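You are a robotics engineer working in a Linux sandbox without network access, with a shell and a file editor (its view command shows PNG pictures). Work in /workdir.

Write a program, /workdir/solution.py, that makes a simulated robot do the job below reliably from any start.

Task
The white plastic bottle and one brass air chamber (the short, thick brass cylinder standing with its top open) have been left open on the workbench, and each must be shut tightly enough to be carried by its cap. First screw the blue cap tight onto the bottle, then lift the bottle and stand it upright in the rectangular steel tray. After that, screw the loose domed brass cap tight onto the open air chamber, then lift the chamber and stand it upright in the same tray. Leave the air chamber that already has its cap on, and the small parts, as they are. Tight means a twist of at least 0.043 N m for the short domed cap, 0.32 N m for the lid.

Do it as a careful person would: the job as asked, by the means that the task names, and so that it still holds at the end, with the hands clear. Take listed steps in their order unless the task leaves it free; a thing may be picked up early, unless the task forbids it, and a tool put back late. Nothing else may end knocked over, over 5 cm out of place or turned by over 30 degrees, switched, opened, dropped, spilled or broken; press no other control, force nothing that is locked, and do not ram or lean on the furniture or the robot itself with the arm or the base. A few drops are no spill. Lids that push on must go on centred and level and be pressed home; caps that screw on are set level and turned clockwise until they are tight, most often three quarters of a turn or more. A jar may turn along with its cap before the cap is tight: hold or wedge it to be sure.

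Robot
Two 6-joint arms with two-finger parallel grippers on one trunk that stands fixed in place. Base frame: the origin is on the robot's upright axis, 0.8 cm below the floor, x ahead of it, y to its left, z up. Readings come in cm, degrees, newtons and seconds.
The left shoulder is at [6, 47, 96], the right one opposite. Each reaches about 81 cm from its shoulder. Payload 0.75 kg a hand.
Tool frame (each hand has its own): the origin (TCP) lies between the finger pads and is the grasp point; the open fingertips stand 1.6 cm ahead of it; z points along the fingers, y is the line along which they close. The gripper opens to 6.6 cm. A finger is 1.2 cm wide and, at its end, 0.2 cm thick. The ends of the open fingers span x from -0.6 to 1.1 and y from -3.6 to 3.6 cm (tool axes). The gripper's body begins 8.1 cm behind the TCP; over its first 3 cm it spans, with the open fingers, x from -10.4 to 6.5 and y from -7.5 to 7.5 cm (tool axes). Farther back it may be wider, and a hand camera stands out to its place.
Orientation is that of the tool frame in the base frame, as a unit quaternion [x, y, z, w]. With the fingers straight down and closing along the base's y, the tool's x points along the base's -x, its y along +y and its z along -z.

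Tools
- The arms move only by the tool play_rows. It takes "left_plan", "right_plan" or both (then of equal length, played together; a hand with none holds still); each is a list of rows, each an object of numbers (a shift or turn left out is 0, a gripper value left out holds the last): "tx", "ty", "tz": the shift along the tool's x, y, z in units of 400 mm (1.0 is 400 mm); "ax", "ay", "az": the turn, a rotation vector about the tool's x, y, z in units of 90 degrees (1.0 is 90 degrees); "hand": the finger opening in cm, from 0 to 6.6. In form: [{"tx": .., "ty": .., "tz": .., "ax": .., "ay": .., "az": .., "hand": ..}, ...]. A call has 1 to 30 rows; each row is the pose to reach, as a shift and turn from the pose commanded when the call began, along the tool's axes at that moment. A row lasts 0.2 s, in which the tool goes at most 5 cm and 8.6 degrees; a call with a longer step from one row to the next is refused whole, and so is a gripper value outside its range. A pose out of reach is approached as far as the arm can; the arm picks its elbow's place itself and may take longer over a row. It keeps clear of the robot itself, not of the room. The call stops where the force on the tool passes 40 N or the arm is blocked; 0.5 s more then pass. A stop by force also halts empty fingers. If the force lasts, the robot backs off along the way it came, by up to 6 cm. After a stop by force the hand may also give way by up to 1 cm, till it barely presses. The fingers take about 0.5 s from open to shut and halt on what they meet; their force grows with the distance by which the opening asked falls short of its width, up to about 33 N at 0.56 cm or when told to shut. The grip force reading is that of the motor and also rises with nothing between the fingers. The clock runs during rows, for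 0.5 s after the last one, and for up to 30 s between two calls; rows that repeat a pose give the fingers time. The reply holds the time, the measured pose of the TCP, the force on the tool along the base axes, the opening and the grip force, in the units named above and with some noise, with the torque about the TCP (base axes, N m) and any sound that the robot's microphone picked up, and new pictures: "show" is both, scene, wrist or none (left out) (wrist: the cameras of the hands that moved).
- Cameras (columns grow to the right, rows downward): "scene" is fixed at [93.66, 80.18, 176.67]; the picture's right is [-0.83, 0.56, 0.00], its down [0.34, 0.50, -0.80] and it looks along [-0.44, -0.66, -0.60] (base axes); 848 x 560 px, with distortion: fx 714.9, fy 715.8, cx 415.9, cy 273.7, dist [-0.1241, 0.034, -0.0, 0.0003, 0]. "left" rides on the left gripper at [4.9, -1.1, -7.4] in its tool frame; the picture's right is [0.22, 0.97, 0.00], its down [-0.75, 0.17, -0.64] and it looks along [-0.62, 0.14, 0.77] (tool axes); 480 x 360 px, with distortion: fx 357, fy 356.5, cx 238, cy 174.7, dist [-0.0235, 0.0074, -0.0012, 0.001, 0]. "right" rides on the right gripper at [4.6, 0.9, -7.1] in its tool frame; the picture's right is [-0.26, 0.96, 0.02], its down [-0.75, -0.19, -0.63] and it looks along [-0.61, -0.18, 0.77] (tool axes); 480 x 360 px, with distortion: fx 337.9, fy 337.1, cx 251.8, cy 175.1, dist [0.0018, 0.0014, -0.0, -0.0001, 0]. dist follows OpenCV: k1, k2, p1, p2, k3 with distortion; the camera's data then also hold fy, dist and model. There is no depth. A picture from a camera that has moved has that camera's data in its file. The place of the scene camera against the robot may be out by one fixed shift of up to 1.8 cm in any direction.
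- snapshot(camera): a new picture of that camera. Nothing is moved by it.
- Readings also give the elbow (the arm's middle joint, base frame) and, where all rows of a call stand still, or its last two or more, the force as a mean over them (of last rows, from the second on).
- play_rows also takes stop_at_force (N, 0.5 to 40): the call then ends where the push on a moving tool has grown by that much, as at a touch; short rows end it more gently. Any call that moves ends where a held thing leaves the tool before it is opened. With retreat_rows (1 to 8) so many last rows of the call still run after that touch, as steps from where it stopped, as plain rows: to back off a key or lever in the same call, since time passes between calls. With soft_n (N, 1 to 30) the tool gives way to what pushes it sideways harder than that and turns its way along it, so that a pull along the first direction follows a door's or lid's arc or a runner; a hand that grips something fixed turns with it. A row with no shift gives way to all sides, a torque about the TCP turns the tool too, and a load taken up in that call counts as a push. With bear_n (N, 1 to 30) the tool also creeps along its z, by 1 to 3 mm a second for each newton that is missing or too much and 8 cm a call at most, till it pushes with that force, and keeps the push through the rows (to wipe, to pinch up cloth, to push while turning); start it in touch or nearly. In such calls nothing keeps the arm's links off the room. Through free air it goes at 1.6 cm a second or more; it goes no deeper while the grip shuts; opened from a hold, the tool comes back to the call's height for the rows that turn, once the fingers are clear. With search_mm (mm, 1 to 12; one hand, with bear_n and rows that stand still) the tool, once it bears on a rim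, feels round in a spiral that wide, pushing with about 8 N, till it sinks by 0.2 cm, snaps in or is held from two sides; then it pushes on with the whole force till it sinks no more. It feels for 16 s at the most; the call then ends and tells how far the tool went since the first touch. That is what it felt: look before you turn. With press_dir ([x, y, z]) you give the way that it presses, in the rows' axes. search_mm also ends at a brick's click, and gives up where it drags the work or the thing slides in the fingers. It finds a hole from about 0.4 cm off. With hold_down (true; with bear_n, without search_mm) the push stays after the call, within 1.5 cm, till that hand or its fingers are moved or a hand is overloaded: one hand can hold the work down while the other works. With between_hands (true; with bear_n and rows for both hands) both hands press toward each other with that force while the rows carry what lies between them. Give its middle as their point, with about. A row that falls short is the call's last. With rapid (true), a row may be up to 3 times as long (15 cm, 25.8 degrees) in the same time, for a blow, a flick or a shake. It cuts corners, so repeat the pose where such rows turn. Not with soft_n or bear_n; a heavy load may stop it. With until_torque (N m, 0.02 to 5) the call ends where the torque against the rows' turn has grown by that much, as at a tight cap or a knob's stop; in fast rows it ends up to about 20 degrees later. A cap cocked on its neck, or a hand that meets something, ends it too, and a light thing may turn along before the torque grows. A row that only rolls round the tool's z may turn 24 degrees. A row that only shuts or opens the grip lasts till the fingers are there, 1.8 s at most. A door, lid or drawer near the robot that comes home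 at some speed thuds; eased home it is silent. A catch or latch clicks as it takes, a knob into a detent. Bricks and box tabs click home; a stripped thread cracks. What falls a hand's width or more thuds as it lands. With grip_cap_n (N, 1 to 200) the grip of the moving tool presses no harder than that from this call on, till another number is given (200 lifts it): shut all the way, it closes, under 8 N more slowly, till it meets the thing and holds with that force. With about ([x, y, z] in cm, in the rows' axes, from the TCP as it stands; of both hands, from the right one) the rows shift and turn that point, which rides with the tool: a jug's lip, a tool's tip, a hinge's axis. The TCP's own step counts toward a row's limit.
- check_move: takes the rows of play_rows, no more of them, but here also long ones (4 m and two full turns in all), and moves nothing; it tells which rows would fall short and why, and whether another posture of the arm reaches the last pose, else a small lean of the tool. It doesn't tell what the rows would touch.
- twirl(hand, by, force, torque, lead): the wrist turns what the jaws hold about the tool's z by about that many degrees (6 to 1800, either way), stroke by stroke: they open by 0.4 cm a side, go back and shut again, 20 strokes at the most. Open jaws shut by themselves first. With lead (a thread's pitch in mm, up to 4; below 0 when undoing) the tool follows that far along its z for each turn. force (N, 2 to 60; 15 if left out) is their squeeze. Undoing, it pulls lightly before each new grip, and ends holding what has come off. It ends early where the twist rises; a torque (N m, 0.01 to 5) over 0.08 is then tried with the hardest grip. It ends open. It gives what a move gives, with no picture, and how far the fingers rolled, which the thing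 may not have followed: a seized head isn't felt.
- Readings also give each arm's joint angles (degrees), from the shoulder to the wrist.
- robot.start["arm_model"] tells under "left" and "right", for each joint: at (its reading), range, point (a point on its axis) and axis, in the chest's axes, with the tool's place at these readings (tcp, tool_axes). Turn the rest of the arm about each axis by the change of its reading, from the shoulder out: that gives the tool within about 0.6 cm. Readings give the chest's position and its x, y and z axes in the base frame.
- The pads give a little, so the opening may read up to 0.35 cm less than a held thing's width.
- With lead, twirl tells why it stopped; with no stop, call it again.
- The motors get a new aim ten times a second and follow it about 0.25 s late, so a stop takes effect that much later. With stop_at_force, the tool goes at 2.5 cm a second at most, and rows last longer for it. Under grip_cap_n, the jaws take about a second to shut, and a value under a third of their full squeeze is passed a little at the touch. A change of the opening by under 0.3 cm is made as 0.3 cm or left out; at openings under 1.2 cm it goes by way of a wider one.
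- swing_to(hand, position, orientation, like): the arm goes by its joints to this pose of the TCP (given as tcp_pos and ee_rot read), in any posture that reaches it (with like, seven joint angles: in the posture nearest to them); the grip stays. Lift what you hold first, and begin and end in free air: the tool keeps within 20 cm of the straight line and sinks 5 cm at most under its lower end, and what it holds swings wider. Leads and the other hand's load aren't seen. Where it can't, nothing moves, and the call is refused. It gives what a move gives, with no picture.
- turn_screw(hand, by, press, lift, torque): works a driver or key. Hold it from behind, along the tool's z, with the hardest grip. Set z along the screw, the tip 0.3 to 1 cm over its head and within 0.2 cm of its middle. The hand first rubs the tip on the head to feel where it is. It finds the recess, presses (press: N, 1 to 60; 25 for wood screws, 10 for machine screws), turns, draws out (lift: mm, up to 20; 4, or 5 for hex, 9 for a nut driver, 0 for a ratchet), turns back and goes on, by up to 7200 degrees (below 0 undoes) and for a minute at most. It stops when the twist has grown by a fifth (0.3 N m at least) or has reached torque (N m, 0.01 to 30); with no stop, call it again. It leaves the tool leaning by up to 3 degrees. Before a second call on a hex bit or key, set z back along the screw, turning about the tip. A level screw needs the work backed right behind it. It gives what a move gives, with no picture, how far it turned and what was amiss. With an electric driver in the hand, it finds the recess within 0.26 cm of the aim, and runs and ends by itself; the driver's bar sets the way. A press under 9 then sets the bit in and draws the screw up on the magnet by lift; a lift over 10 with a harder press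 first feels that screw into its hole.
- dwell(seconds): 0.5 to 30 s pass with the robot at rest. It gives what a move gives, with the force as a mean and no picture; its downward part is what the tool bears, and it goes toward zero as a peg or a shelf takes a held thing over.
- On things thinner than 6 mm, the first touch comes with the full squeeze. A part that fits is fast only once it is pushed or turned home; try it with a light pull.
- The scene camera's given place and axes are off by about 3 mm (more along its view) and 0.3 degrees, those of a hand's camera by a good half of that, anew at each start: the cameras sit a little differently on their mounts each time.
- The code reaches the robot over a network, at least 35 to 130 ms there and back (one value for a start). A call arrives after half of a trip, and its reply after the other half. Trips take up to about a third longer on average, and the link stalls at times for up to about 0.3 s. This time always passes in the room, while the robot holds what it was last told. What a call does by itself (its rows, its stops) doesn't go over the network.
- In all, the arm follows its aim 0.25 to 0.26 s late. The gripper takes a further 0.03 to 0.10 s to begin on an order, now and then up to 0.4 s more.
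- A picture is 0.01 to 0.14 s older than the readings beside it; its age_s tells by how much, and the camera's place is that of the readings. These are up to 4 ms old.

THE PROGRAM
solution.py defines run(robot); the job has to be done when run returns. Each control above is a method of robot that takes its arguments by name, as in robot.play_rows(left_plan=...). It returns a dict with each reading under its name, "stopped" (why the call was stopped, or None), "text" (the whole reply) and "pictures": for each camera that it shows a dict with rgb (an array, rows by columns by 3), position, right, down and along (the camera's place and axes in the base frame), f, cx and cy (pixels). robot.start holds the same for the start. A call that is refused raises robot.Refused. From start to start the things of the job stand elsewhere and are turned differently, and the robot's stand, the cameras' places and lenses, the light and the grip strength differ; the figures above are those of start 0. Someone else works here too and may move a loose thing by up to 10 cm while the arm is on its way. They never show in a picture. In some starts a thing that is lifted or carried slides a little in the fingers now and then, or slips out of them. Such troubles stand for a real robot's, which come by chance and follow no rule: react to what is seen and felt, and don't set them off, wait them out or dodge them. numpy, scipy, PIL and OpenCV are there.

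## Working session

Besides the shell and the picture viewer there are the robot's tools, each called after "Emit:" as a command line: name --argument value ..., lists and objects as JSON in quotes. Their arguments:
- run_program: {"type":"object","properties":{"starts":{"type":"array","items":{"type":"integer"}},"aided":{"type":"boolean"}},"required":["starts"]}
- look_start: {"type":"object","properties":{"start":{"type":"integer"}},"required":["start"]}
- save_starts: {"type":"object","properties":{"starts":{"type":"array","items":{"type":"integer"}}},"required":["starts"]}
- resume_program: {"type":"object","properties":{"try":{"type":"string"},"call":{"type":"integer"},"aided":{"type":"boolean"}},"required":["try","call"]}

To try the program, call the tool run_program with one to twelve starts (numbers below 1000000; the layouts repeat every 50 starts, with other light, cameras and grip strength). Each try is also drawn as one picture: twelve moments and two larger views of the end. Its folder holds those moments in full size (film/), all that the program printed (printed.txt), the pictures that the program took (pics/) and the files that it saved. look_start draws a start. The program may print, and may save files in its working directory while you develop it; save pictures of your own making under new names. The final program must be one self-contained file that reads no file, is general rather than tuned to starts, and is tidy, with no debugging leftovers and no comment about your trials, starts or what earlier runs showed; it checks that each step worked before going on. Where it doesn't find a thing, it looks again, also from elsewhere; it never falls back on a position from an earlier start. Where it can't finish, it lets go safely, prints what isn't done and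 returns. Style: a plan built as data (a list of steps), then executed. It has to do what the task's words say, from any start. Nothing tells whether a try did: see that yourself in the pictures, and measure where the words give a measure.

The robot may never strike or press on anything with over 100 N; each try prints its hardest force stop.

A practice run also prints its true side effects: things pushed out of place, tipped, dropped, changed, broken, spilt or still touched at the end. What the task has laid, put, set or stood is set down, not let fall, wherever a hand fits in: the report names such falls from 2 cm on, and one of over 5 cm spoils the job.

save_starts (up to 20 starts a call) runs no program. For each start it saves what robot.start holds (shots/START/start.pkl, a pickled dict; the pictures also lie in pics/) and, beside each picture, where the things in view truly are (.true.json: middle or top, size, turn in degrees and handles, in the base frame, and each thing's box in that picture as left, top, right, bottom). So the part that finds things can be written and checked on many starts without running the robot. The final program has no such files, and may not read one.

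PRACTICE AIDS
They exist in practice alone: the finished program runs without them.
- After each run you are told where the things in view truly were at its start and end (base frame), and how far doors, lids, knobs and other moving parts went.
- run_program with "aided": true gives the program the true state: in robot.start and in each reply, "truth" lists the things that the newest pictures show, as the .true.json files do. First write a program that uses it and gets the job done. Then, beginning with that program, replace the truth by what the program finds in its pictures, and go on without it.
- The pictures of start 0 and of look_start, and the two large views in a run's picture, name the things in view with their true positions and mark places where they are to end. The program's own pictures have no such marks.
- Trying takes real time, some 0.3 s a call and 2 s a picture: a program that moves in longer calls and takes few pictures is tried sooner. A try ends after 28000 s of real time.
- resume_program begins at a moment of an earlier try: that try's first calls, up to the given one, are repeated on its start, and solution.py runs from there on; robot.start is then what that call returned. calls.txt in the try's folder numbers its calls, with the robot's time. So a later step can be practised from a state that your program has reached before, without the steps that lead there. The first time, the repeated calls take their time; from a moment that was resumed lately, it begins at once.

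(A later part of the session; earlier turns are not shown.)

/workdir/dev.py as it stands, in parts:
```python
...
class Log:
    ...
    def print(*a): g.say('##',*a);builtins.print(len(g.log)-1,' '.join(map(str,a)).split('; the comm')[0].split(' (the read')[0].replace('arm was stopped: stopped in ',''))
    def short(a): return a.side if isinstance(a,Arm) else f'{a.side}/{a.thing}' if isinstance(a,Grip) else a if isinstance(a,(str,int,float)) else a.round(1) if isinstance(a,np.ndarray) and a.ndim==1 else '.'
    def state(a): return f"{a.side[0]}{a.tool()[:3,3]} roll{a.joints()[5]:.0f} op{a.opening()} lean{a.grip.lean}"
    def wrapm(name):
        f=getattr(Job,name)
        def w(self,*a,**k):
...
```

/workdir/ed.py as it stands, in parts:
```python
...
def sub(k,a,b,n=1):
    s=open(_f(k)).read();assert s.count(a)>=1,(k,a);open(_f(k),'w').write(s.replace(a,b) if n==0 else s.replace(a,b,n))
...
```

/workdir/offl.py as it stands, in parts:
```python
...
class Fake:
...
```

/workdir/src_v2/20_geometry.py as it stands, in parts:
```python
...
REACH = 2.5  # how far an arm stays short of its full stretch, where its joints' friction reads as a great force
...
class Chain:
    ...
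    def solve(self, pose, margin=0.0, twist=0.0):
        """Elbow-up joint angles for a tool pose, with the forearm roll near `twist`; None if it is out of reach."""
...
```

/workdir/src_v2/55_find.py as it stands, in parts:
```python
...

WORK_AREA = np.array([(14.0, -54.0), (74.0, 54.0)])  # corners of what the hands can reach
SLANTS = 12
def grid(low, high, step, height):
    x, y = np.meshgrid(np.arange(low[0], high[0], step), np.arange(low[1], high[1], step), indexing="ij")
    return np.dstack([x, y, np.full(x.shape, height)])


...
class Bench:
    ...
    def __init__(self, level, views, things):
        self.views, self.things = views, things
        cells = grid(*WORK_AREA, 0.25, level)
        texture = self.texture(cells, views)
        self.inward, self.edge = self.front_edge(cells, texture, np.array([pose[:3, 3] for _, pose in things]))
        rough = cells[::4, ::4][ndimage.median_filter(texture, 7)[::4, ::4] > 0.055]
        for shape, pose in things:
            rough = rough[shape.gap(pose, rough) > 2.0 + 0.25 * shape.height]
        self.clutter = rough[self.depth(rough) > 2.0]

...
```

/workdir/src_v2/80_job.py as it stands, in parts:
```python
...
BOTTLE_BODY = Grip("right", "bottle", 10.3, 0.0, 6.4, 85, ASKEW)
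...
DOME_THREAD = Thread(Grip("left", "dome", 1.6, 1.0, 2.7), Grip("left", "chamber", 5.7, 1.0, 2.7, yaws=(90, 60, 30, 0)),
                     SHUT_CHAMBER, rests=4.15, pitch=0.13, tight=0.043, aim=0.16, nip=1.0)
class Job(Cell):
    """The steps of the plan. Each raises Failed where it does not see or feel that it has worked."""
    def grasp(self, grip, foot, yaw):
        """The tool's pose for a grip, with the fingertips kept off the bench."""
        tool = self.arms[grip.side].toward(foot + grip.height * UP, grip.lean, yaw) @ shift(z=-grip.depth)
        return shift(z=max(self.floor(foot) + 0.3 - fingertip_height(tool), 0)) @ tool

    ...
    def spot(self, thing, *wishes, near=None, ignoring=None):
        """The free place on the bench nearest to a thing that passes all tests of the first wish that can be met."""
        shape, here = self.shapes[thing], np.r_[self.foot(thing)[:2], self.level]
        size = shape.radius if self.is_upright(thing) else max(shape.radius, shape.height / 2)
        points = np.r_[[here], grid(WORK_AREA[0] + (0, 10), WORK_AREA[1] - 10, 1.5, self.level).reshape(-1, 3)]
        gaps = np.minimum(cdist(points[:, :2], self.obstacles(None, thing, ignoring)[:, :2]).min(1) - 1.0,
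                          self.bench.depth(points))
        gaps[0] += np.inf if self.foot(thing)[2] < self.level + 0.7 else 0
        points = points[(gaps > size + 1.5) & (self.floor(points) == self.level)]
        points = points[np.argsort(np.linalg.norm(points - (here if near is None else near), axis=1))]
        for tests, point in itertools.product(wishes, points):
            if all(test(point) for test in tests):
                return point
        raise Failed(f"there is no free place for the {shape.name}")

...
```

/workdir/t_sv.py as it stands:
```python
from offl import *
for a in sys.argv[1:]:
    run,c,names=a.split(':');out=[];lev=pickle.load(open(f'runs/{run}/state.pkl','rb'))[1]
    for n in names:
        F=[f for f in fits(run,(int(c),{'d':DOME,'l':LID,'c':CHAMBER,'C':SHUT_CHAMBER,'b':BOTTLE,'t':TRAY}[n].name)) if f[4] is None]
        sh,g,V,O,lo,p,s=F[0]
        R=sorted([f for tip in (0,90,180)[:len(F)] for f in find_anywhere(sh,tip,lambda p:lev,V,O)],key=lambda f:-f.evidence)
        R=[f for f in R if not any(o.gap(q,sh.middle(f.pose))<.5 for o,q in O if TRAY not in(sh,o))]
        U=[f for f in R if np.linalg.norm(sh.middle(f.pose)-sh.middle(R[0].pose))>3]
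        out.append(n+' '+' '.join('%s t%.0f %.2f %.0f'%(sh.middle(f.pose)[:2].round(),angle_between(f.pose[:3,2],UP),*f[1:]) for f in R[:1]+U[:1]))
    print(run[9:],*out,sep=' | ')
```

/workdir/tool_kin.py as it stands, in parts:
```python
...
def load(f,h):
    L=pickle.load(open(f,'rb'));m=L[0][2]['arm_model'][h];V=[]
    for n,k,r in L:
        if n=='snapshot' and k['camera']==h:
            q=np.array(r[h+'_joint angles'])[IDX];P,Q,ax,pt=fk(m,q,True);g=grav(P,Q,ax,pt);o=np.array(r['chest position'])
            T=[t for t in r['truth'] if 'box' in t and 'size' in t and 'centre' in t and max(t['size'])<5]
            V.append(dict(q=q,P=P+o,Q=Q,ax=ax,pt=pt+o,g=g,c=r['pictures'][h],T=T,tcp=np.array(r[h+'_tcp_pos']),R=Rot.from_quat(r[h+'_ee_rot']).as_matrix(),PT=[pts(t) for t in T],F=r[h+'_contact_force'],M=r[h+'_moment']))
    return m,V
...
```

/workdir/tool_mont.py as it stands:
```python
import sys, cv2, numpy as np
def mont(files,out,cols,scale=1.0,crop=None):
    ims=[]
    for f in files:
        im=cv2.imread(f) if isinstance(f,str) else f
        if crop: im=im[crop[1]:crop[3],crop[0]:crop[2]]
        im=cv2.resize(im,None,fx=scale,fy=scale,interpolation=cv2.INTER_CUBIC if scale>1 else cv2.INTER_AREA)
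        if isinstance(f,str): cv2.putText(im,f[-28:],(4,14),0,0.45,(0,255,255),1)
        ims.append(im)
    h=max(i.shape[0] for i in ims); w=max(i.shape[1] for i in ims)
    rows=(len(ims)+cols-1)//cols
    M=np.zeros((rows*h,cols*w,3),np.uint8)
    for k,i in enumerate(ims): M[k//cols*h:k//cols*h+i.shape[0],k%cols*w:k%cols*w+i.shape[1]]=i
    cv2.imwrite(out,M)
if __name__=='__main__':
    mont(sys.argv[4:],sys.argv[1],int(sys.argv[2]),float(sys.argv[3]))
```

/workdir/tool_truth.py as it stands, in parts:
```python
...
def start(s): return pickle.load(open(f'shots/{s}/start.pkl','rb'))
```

```bash
cd /workdir && cat offl.py && cat dev.py && ls runs | tail -40 && ls shots | tr '\n' ' ' && python - <<'E'
import json,glob,numpy as np
f=sorted(glob.glob('shots/*/pics/*scene*.true.json'))
print(len(f))
d=json.load(open(f[0]));print(str(d)[:1500])
E
```

```text
import glob,pickle,time,sys
exec(''.join(open(f).read() for f in sorted(glob.glob('/workdir/src/*.py'))))
from tool_mont import mont
np.set_printoptions(precision=2,suppress=True,linewidth=200)
class Fake:
    def __init__(s,st): s.start=st if 'left' in (st.get('pictures') or {}) else dict(pickle.load(open('/workdir/shots/0/start.pkl','rb')),**{k:v for k,v in st.items() if k!='pictures'})
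def replay(run):
    L=pickle.load(open(f'/workdir/runs/{run}/log.pkl','rb'))
    link=Link(Fake(L[0][2]));arms={h:Arm(link,h) for h in('left','right')};V=[]
    for i,(n,k,r) in enumerate(L):
        link.readings.update(r)
        for h,p in (r.get('pictures') or {}).items():
            if h in arms:
                if isinstance(p['rgb'],bytes): p=dict(p,rgb=cv2.imdecode(np.frombuffer(p['rgb'],np.uint8),1))
                v=View(arms[h],p);v.call=i;v.truth=r.get('truth');V.append(v)
    return L,arms,V
def tr(L): return {t['name']:t for l in L[::-1] for t in l[2].get('truth') or []}
NM={'bottle of cleaning concentrate':BOTTLE,'lid':LID,'air chamber':CHAMBER,'short domed cap':DOME,'steel parts tray':TRAY}
def draw(shape,pose,v,size=300,others=(),pad=10):
    P,N,_=outline(shape,pose,v,unobstructed(v,carry(pose,shape.height/2*UP),others))
    if len(P)<8: return None
    u=v.project(carry(pose,P));lo,hi=u.min(0),u.max(0);c=(lo+hi)/2;w=(hi-lo).max()+2*pad;s=size/w
    A=np.array([[s,0,size/2-s*c[0]],[0,s,size/2-s*c[1]]])
    im=cv2.warpAffine((255*(v.rgb[...,::-1]/255.)**.75).astype(np.uint8),A,(size,size),flags=cv2.INTER_CUBIC)
    for p in u@A[:,:2].T+A[:,2]: cv2.circle(im,tuple(np.round(p*8).astype(int)),7,(0,255,0),-1,cv2.LINE_AA,3)
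    cv2.putText(im,str(getattr(v,'call','')),(2,12),0,.4,(0,255,255))
    return im
def replay2(run,state):
    z,P,A,model=pickle.load(open(f'/workdir/runs/{state}/state.pkl','rb'))
    L=pickle.load(open(f'/workdir/runs/{run}/log.pkl','rb'));_,arms,_=replay(state);link=arms['left'].link;V=[]
    for a,v in zip(arms.values(),A): a.offsets,a.sag,a.mount_error,a.mount=v
    for i,(n,k,r) in enumerate(L):
        link.readings.update(r)
        for h,p in (r.get('pictures') or {}).items():
            if h in arms and i:
                v=View(arms[h],dict(p,rgb=cv2.imdecode(np.frombuffer(p['rgb'],np.uint8),1)));v.call=i;v.truth=r.get('truth');V.append(v)
    return z,P,V
SH={s.name:s for s in (BOTTLE,LID,CHAMBER,DOME,TRAY,SHUT_BOTTLE,SHUT_CHAMBER)}
def fits(run,survey=None):
    """[(shape,guess,views,others,loose,pose,support)] of a dev run"""
    L=pickle.load(open(f'/workdir/runs/{run}/log.pkl','rb'));S=pickle.load(open(f'/workdir/runs/{run}/state.pkl','rb'))
    link=Link(Fake(L[0][2]));arms={h:Arm(link,h) for h in('left','right')};R={}
    for x,v in zip(arms.values(),S[3]): x.offsets,x.sag,x.mount_error,x.mount=v
    for i,(n,k,r) in enumerate(L): link.readings.update(r);R[i]=dict(link.readings)
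    def mk(c,h,pose,tool,clear):
        link.readings=R[c];p=L[c][2]['pictures'][h];v=View(arms[h],dict(p,rgb=cv2.imdecode(np.frombuffer(p['rgb'],np.uint8),1)))
        v.call,v.pose,v.tool,v.clear,v.truth=c,pose,tool,cv2.imdecode(clear,0),{t['name']:t for t in L[c][2].get('truth') or []};return v
    return [(SH[n],g,[mk(*v) for v in V],[(SH[a],b) for a,b in O],lo,p,s) for n,g,V,O,lo,p,s in S[0] if (len(V)<16 if survey is None else len(V)>15 and abs(V[-1][0]-survey[0])<4 and n==survey[1]) and n in SH]


# ---- development only
import pickle,builtins,traceback
np.set_printoptions(precision=2,suppress=True,linewidth=200)
NM={'bottle of cleaning concentrate':'bottle','lid':'lid','air chamber':'chamber','short domed cap':'dome','steel parts tray':'tray'}
class Log:
    def __init__(s,robot):
        s._r=robot;s.start=robot.start;s.Refused=robot.Refused;s.log=[('start',{},robot.start)];s.T={};s.up(robot.start);s.lines=[];s.fits=[]
    def up(s,r):
        for t in r.get('truth') or []:
            if t['name'] in NM: s.T[NM[t['name']]]=dict(t,call=len(s.log))
    def say(s,*a): s.lines.append('%d '%(len(s.log)-1)+' '.join(map(str,a)))
    def __getattr__(s,n):
        def f(**k):
            r=getattr(s._r,n)(**k);s.up(r)
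            s.log.append((n,k,dict(r,pictures={h:dict(p,rgb=cv2.imencode('.png',p['rgb'])[1].tobytes()) for h,p in (r.get('pictures') or {}).items()})))
            odd=[l for l in r['text'].split('\n') if not l.startswith(('time_s','left_','right_','chest','left joints','right joints','taken','stops so far'))]
            if odd and n!='snapshot': s.say('    !',*odd)
            return r
        return f
def resumed(g,run,capped=(),tight=()):
    """the next Job gets the first survey of an earlier run"""
    L=pickle.load(open(f'/workdir/runs/{run}/log.pkl','rb'));link=None
    class Re: start=L[0][2];Refused=g.Refused
    job=Job(Re);views=[]
    for i,(n,k,r) in enumerate(L):
        job.link.readings.update(r)
        if n=='snapshot' and len(views)<16:
            h=k['camera'];p=r['pictures'][h];Re.snapshot=lambda camera:{'pictures':{h:dict(p,rgb=cv2.imdecode(np.frombuffer(p['rgb'],np.uint8),1))}}
            views.append(job.look(job.arms[h]))
    job.level=calibrate([job.left,job.right],views);assert not job.find_all(views);job.bench=Bench(job.level,views,job.things_but())
    job.link.robot=g;job.link.readings.update(g.start);g.lines[:]=['0'];g.fits.clear()
    for v in capped: job.shapes[v]={'bottle':SHUT_BOTTLE,'chamber':SHUT_CHAMBER}[v];job.poses.pop({'bottle':'lid','chamber':'dome'}[v])
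    job.tight=set(tight);Job.__init__=lambda s,r:s.__dict__.update(job.__dict__)
_run=run;ROUNDS=7;REPEATS=3
def run(robot):
    global print,find_nearby,find_anywhere,find_in_hand
    g=Log(robot);jobs=[]
    def print(*a): g.say('##',*a);builtins.print(len(g.log)-1,' '.join(map(str,a)).split('; the comm')[0].split(' (the read')[0].replace('arm was stopped: stopped in ',''))
    def short(a): return a.side if isinstance(a,Arm) else f'{a.side}/{a.thing}' if isinstance(a,Grip) else a if isinstance(a,(str,int,float)) else a.round(1) if isinstance(a,np.ndarray) and a.ndim==1 else '.'
    def state(a): return f"{a.side[0]}{a.tool()[:3,3]} roll{a.joints()[5]:.0f} op{a.opening()} lean{a.grip.lean}"
    def wrapm(name):
        f=getattr(Job,name)
        def w(self,*a,**k):
            n=len(g.log);r=f(self,*a,**k)
            if len(g.log)>n: g.say(name,*map(short,a[:1] if name=='take' else a),'->',*[state(x) for x in self.arms.values() if x.grip],'t%.0f'%self.link.readings['time_s'])
            return r
        setattr(Job,name,w);return f,w
    M=dict(map(wrapm,'survey take lift carry_over set_down let_go set_on start_thread regrip tighten leave'.split()))
    for _,_,steps in PLAN: steps[:]=[(M.get(s[0],s[0]),)+s[1:] for s in steps]
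    look=Cell.look
    def lk(self,arm): v=look(self,arm);v.call=len(g.log)-1;jobs[:]=[self];return v
    Cell.look=lk
    tw=Job.twist
    def twist(self): t=tw(self);g.lines[-1]+=' [%.0f %.2f]'%(self.left.joints()[5],t);return t
    Job.twist=twist
    fn,fa=find_nearby,find_anywhere
    def keep(shape,guess,views,others,loose,p,s): g.fits.append((shape.name,guess,[(v.call,v.arm.side,v.pose,v.tool,cv2.imencode('.png',v.clear)[1]) for v in views],[(h.name,q) for h,q in others],loose,p,s))
    fh=find_in_hand
    def find_in_hand(shape,guess,view,depth): return find_nearby(shape,guess,[view],[],True,fh(shape,guess,view,depth))
    def find_nearby(shape,guess,views,others,loose=False,r=None):
        r=r or fn(shape,guess,views,others,loose);p,s,_=r;keep(shape,guess,views,others,loose,p,s)
        k=[k for k,h in jobs[0].shapes.items() if h is shape];t=g.T.get(k[0]) if k else None
        g.say('  see',shape.name,'%.2f'%s,p[:3,3],'moved',(p-guess)[:3,3],'tilt %.1f'%angle_between(p[:3,2],UP),*(['| true',t['centre'],t['yaw'],t['tilt']] if t and t['call']>=len(g.log)-1 and len(views)==1 else []));return r
    def find_anywhere(shape,tip,floor,views,others):
        r=sorted(fa(shape,tip,floor,views,others),key=lambda f:-f[2]);keep(shape,r[0][0],views,others,None,*r[0][:2]);u=[f for f in r if np.linalg.norm(f[0][:3,3]-r[0][0][:3,3])>1]
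        g.say('  find',shape.name,tip,*['%s %.2f %.0f'%(shape.middle(p)[:2].round(1),s,e) for p,s,e in r[:1]+u[:1]]);return r
    fd=Cell.find
    def find(self,thing,views):
        fd(self,thing,views);t=g.T.get(thing);p=self.poses.get(thing)
        g.lines[-1]+=' => %s | true %s %s'%('-' if p is None else '%s %.0f'%(self.foot(thing)[:2].round(1),angle_between(p[:3,2],UP)),t and t['centre'],t and t['tilt'])
    Cell.find=find
    if 'inject' in globals(): inject(g)
    try: _run(g)
    except Exception: print(traceback.format_exc()[-900:])
    finally:
        pickle.dump(g.log,open('log.pkl','wb'));open('trace.txt','w').write('\n'.join(g.lines)+'\n');j=jobs[0]
        pickle.dump((g.fits,j.level,j.bench and {k:v for k,v in vars(j.bench).items() if k not in('views','things')},[(a.offsets,a.sag,a.mount_error,a.mount) for a in j.arms.values()]),open('state.pkl','wb'))
016_start12
016_start14
016_start17
016_start20
016_start22
016_start23
016_start26
016_start35
016_start6
016_start8
017_start14
017_start8
018_start12
018_start14
018_start8
019_start0
019_start10
019_start11
019_start13
019_start15
019_start2
019_start26
019_start35
019_start4
019_start5
019_start7
019_start9
020_start2
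021_start2
022_start0
022_start5
023_start0
023_start5
024_start0
025_start11
025_start13
025_start15
025_start16
025_start18
025_start19
0 1 10 11 12 13 14 15 16 17 18 19 2 20 21 22 23 24 25 26 27 28 29 3 30 31 32 33 34 35 4 5 6 7 8 9 36
{'time_s': 0.0, 'things': [{'name': 'bottle of cleaning concentrate', 'centre': [50.4, 3.6, 97.2], 'size': [6.4, 6.4, 16.8], 'yaw': 74.0, 'tilt': 0, 'foot_top_z': [88.8, 105.6], 'box': [347, 288, 389, 382]}, {'name': 'parts tray', 'top': [46.7, -12.8, 89.2], 'size': [15.6, 10.1], 'yaw': -160.0}, {'name': 'air chamber', 'centre': [50.9, 18.6, 90.9], 'size': [3.0, 3.0, 4.2], 'yaw': 3.0, 'tilt': 0, 'foot_top_z': [88.8, 93.0], 'box': [406, 402, 426, 434]}, {'name': 'lid', 'centre': [41.7, 14.5, 89.6], 'size': [3.2, 3.2, 1.6], 'yaw': -90.0, 'tilt': 0, 'foot_top_z': [88.8, 90.4], 'box': [439, 374, 458, 394]}, {'name': 'short domed cap', 'centre': [44.6, 29.5, 90.8], 'size': [2.7, 2.7, 4.0], 'yaw': -90.0, 'tilt': 0, 'foot_top_z': [88.8, 92.8], 'box': [480, 433, 500, 461]}, {'name': 'steel parts tray', 'centre': [46.7, -12.8, 89.9], 'size': [17.0, 11.5, 2.2], 'yaw': -160.0, 'tilt': 0, 'foot_top_z': [88.8, 91.0], 'box': [291, 270, 390, 342]}, {'name': 'threaded pipe nipple', 'centre': [58.5, 14.3, 89.5], 'size': [1.2, 1.3, 4.4], 'yaw': -76.0, 'tilt': 90, 'foot_top_z': [88.8, 90.1], 'box': [349, 416, 372, 436]}, {'name': 'threaded pipe nipple', 'centre': [59.0, 13.1, 89.5], 'size': [1.2, 1.3, 4.4], 'yaw': -77.0, 'tilt': 90, 'foot_top_z': [88.8, 90.1], 'box': [342, 412, 365, 434]}, {'name': 'threaded pipe nipple', 'centre': [59.6, 11.9, 89.5], 'size': [1.2, 1.3, 4.4], 'yaw': -77.0, 'tilt': 90, 'foot_top_z': [88.8, 90.1], 'box': [335, 409, 359, 430]}, {'name': 'threaded pipe nipple', 'ce
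```

```bash
cd /workdir && python - <<'E'
import json,glob,numpy as np,collections
D=collections.defaultdict(list)
for f in sorted(glob.glob('shots/*/pics/*scene*.true.json')):
    for t in json.load(open(f))['things']:
        if 'centre' in t:
            c=t['centre'];D[t['name']].append([c[0],c[1],np.hypot(c[0]-6,abs(c[1])-47),np.hypot(c[0]-6,c[1]+47),np.hypot(c[0]-6,c[1]-47)])
for n,v in D.items(): print(n,len(v),np.min(v,0).round(),np.max(v,0).round())
from offl import *
job=Job(Fake(pickle.load(open('shots/0/start.pkl','rb'))));job.level=88.8
for lean in (0,15,25,35):
    g=DOME_THREAD.loose._replace(lean=lean)
    print(lean,max(r for r in range(40,90) if job.left.chain.solve(job.grasp(g,np.array([6+r*.8,47-r*.6,88.8]),0),REACH) is not None))
print(max(r for r in range(40,99) if job.right.chain.solve(job.grasp(BOTTLE_BODY,np.array([6+r*.8,-47+r*.6,88.8]),0),REACH) is not None))
E
```

```text
bottle of cleaning concentrate 36 [ 25. -15.  39.  40.  39.] [50. 15. 63. 67. 67.]
air chamber 36 [40.  7. 40. 67. 40.] [55. 32. 62. 88. 62.]
lid 36 [33.  4. 39. 62. 39.] [44. 21. 56. 74. 56.]
short domed cap 36 [36. 19. 33. 76. 33.] [47. 36. 50. 89. 50.]
steel parts tray 26 [ 35. -34.  34.  34.  69.] [ 50. -13.  56.  56.  88.]
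threaded pipe nipple 246 [50. -8. 53. 68. 53.] [64. 24. 72. 87. 78.]
knurled ring nut 17 [ 54. -11.  63.  63.  70.] [63.  0. 70. 71. 81.]
clamp ram 14 [ 54. -46.  48.  48.  95.] [ 62. -30.  58.  58. 107.]
clamp lever 13 [ 56. -44.  50.  50.  96.] [ 64. -30.  60.  60. 107.]
hand pump 11 [ 53. -52.  47.  47. 103.] [ 61. -40.  56.  56. 112.]
sealing pad 9 [ 54. -45.  48.  48.  98.] [ 62. -35.  58.  58. 104.]
vent button 8 [ 52. -47.  46.  46. 102.] [ 60. -40.  55.  55. 107.]
lid of the wax tin 11 [ 47. -61.  43.  43. 109.] [ 57. -50.  52.  52. 118.]
gauge needle 6 [ 60. -50.  54.  54. 107.] [ 66. -43.  60.  60. 112.]
tin of wax 11 [ 47. -61.  43.  43. 109.] [ 57. -50.  52.  52. 118.]
brass wire wheel 1 [ 63. -69.  61.  61. 129.] [ 63. -69.  61.  61. 129.]
brass tube brush 1 [ 34. -84.  46.  46. 134.] [ 34. -84.  46.  46. 134.]
parts scale tare button 2 [ 32.  68.  34. 119.  34.] [ 36.  69.  37. 119.  37.]
wire basket 2 [ 57.  45.  51. 106.  51.] [ 60.  46.  54. 107.  54.]
parts scale 2 [ 41.  73.  44. 126.  44.] [ 44.  74.  47. 126.  47.]
short burner tube 4 [ 57. -20.  59.  59.  81.] [ 65. -16.  65.  65.  89.]
burner tube 4 [ 57. -15.  60.  60.  80.] [ 61. -14.  65.  65.  83.]
burner nozzle 1 [58. 19. 59. 84. 59.] [58. 19. 59. 84. 59.]
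0 56
15 61
25 65
35 68
77
```

```bash
cd /workdir; cat ed.py; cat inj_all.py
```

```text
import glob
def _f(k): return glob.glob(f'/workdir/src/{k}*.py')[0] if k[0].isdigit() else '/workdir/'+k
def sub(k,a,b,n=1):
    s=open(_f(k)).read();assert s.count(a)>=1,(k,a);open(_f(k),'w').write(s.replace(a,b) if n==0 else s.replace(a,b,n))
def between(k,a,b,new):
    s=open(_f(k)).read();i=s.index(a);j=s.index(b,i) if b else len(s);open(_f(k),'w').write(s[:i]+new+s[j:])
def inject(g):
    done=set()
    if g.start['time_s']>1: resumed(g,'023_start0')
    def lay(self,grip,times):
        thing=grip.thing;sh=self.shapes[thing];grip=grip._replace(depth=min(grip.depth,.7));low=min(sh.radius-grip.height,0)+.8
        need=[(grip._replace(lean=l,yaws=(y,)),low) for l in QUARTER_TURN for y in CROSSWISE]
        if thing=='bottle':
            self.move([BOTTLE_BODY],self.spot(thing,[lambda p:self.bench.depth(p)>10 and cdist([p[:2]],self.obstacles(None,thing)[:,:2]).min()>12,self.allows(need)]));self.let_go('right')
        else: self.bring(grip,need,lambda p:self.bench.depth(p)>8)
        for i in range(times):
            arm=self.take(grip._replace(lean=50,yaws=(90,),height=max(grip.height,1.3) if not i else sh.height-grip.height));self.lift(arm.side);p=np.r_[self.foot(thing)[:2],self.level]
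            arm.grip=arm.grip._replace(lean=-40);self.carry_over(arm,p);self.set_down(arm.side);self.let_go(arm.side)
    def once(self,*todo):
        todo=[t for t in todo if (t,len(self.tight)) not in done]
        if not todo: return
        for t in todo: done.add((t,len(self.tight)));lay(self,*t)
        raise Failed('injected %d'%len(done))
    L=CHAMBER_CARRY._replace(side='left')
    if 1:
        if g.start['time_s']<1: PLAN[0].steps.insert(0,(once,(LID_THREAD.loose,2),(DOME_THREAD.loose,2),(L,1)))
        PLAN[1].steps.append((once,(BOTTLE_BODY,1)))
        PLAN[4].steps.append((once,(L,1)))
    globals().update(ROUNDS=10)
```

View /workdir/start0/pics/000_scene.png

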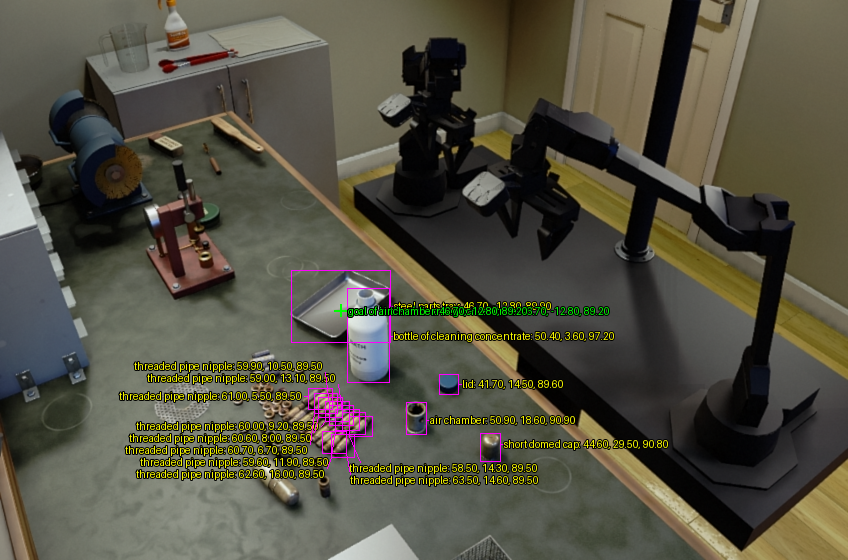

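```bash
cd /workdir && export OMP_NUM_THREADS=1 OPENBLAS_NUM_THREADS=1 && python - <<'E'
from ed import *
sub('55','WORK_AREA = np.array([(14.0, -54.0), (74.0, 54.0)])','WORK_AREA = np.array([(14.0, -54.0), (66.0, 54.0)])')
sub('55','cells = grid(*WORK_AREA, 0.25, level)','cells = grid(WORK_AREA[0], WORK_AREA[1] + (8, 0), 0.25, level)')
sub('80','WORK_AREA[1] - 10, 1.5','WORK_AREA[1] - (2, 10), 1.5')
E
grep -n "WORK_AREA" src/*.py; awk 'length>120{print FILENAME": "FNR}' src/*.py
for r in 025_start11 025_start13 025_start16 019_start0 019_start35; do grep -m1 "find domed" runs/$r/trace.txt | cut -d' ' -f1; done
```

```text
src/55_find.py:3:WORK_AREA = np.array([(14.0, -54.0), (66.0, 54.0)])  # corners of what the hands can reach
src/55_find.py:86:    cells = grid(*WORK_AREA, 1.0 if shape.half.any() else 0.6 if oblong else 0.4, 0.0)
src/55_find.py:99:        cells = grid(WORK_AREA[0], WORK_AREA[1] + (8, 0), 0.25, level)
src/80_job.py:75:        points = np.r_[[here], grid(WORK_AREA[0] + (0, 10), WORK_AREA[1] - (2, 10), 1.5, self.level).reshape(-1, 3)]
52
52
52grep: runs/019_start0/trace.txt: No such file or directory
grep: runs/019_start35/trace.txt: No such file or directory
```

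```bash
cd /workdir && export OMP_NUM_THREADS=1 OPENBLAS_NUM_THREADS=1 && time python t_sv.py 025_start11:52:dlcbt 025_start13:52:dlcbt 025_start16:52:dlcbt 025_start18:52:dlcbt 025_start19:52:dlcbt; cat src/*.py dev.py > solution.py; df -h /workdir | tail -1
```

```text
11 | d [42. 29.] t0 0.65 57 [54. 13.] t0 0.44 12 | l [38. 14.] t0 0.93 241 [55. 13.] t0 0.41 -18 | c [47. 19.] t0 0.86 338 [65. 17.] t0 0.39 -31 | b [29.  7.] t0 0.85 531 [ 59. -41.] t0 0.32 -40 | t [ 36. -27.] t0 0.77 576 [60. 47.] t0 0.51 38
13 | d [42. 34.] t0 0.72 58 [61. -5.] t0 0.41 -0 | l [39. 19.] t0 0.93 138 [56. 17.] t0 0.51 17 | c [47. 27.] t0 0.82 305 [ 60. -35.] t0 0.43 -12 | b [40.  7.] t0 0.89 610 [ 65. -40.] t0 0.44 4 | t [ 44. -10.] t0 0.71 507 [60. 52.] t0 0.57 64
16 | d [45. 30.] t0 0.69 66 [ 62. -10.] t0 0.38 -6 | l [41. 15.] t0 0.92 209 [58. 13.] t0 0.45 -10 | c [52. 22.] t0 0.84 346 [ 60. -39.] t0 0.37 -36 | b [38. -7.] t0 0.83 475 [41. 39.] t0 0.31 -7 | t [ 41. -26.] t0 0.76 563 [64. 11.] t0 0.43 -16
18 | d [45. 23.] t0 0.66 88 [58. 36.] t0 0.55 27 | l [41.  8.] t0 0.92 270 [ 62. -17.] t0 0.45 -4 | c [47. 11.] t0 0.83 391 [57. 37.] t0 0.41 -20 | b [44. -7.] t0 0.86 557 [59. 38.] t0 0.50 23 | t [ 42. -25.] t0 0.79 587 [ 45. -28.] t0 0.44 146
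19 | d [44. 25.] t0 0.66 46 [ 59. -15.] t0 0.37 -2 | l [40. 11.] t0 0.83 188 [56.  8.] t0 0.43 -7 | c [54. 24.] t0 0.81 302 [ 52. -48.] t0 0.33 -13 | b [37.  0.] t0 0.65 359 [59. 40.] t0 0.40 -11 | t [ 46. -23.] t0 0.63 372 [ 58. -47.] t0 0.51 6
/dev/vda        252G  6.6G   75G   9% /
real	1m4.747s
user	1m4.266s
sys	0m0.436s
```

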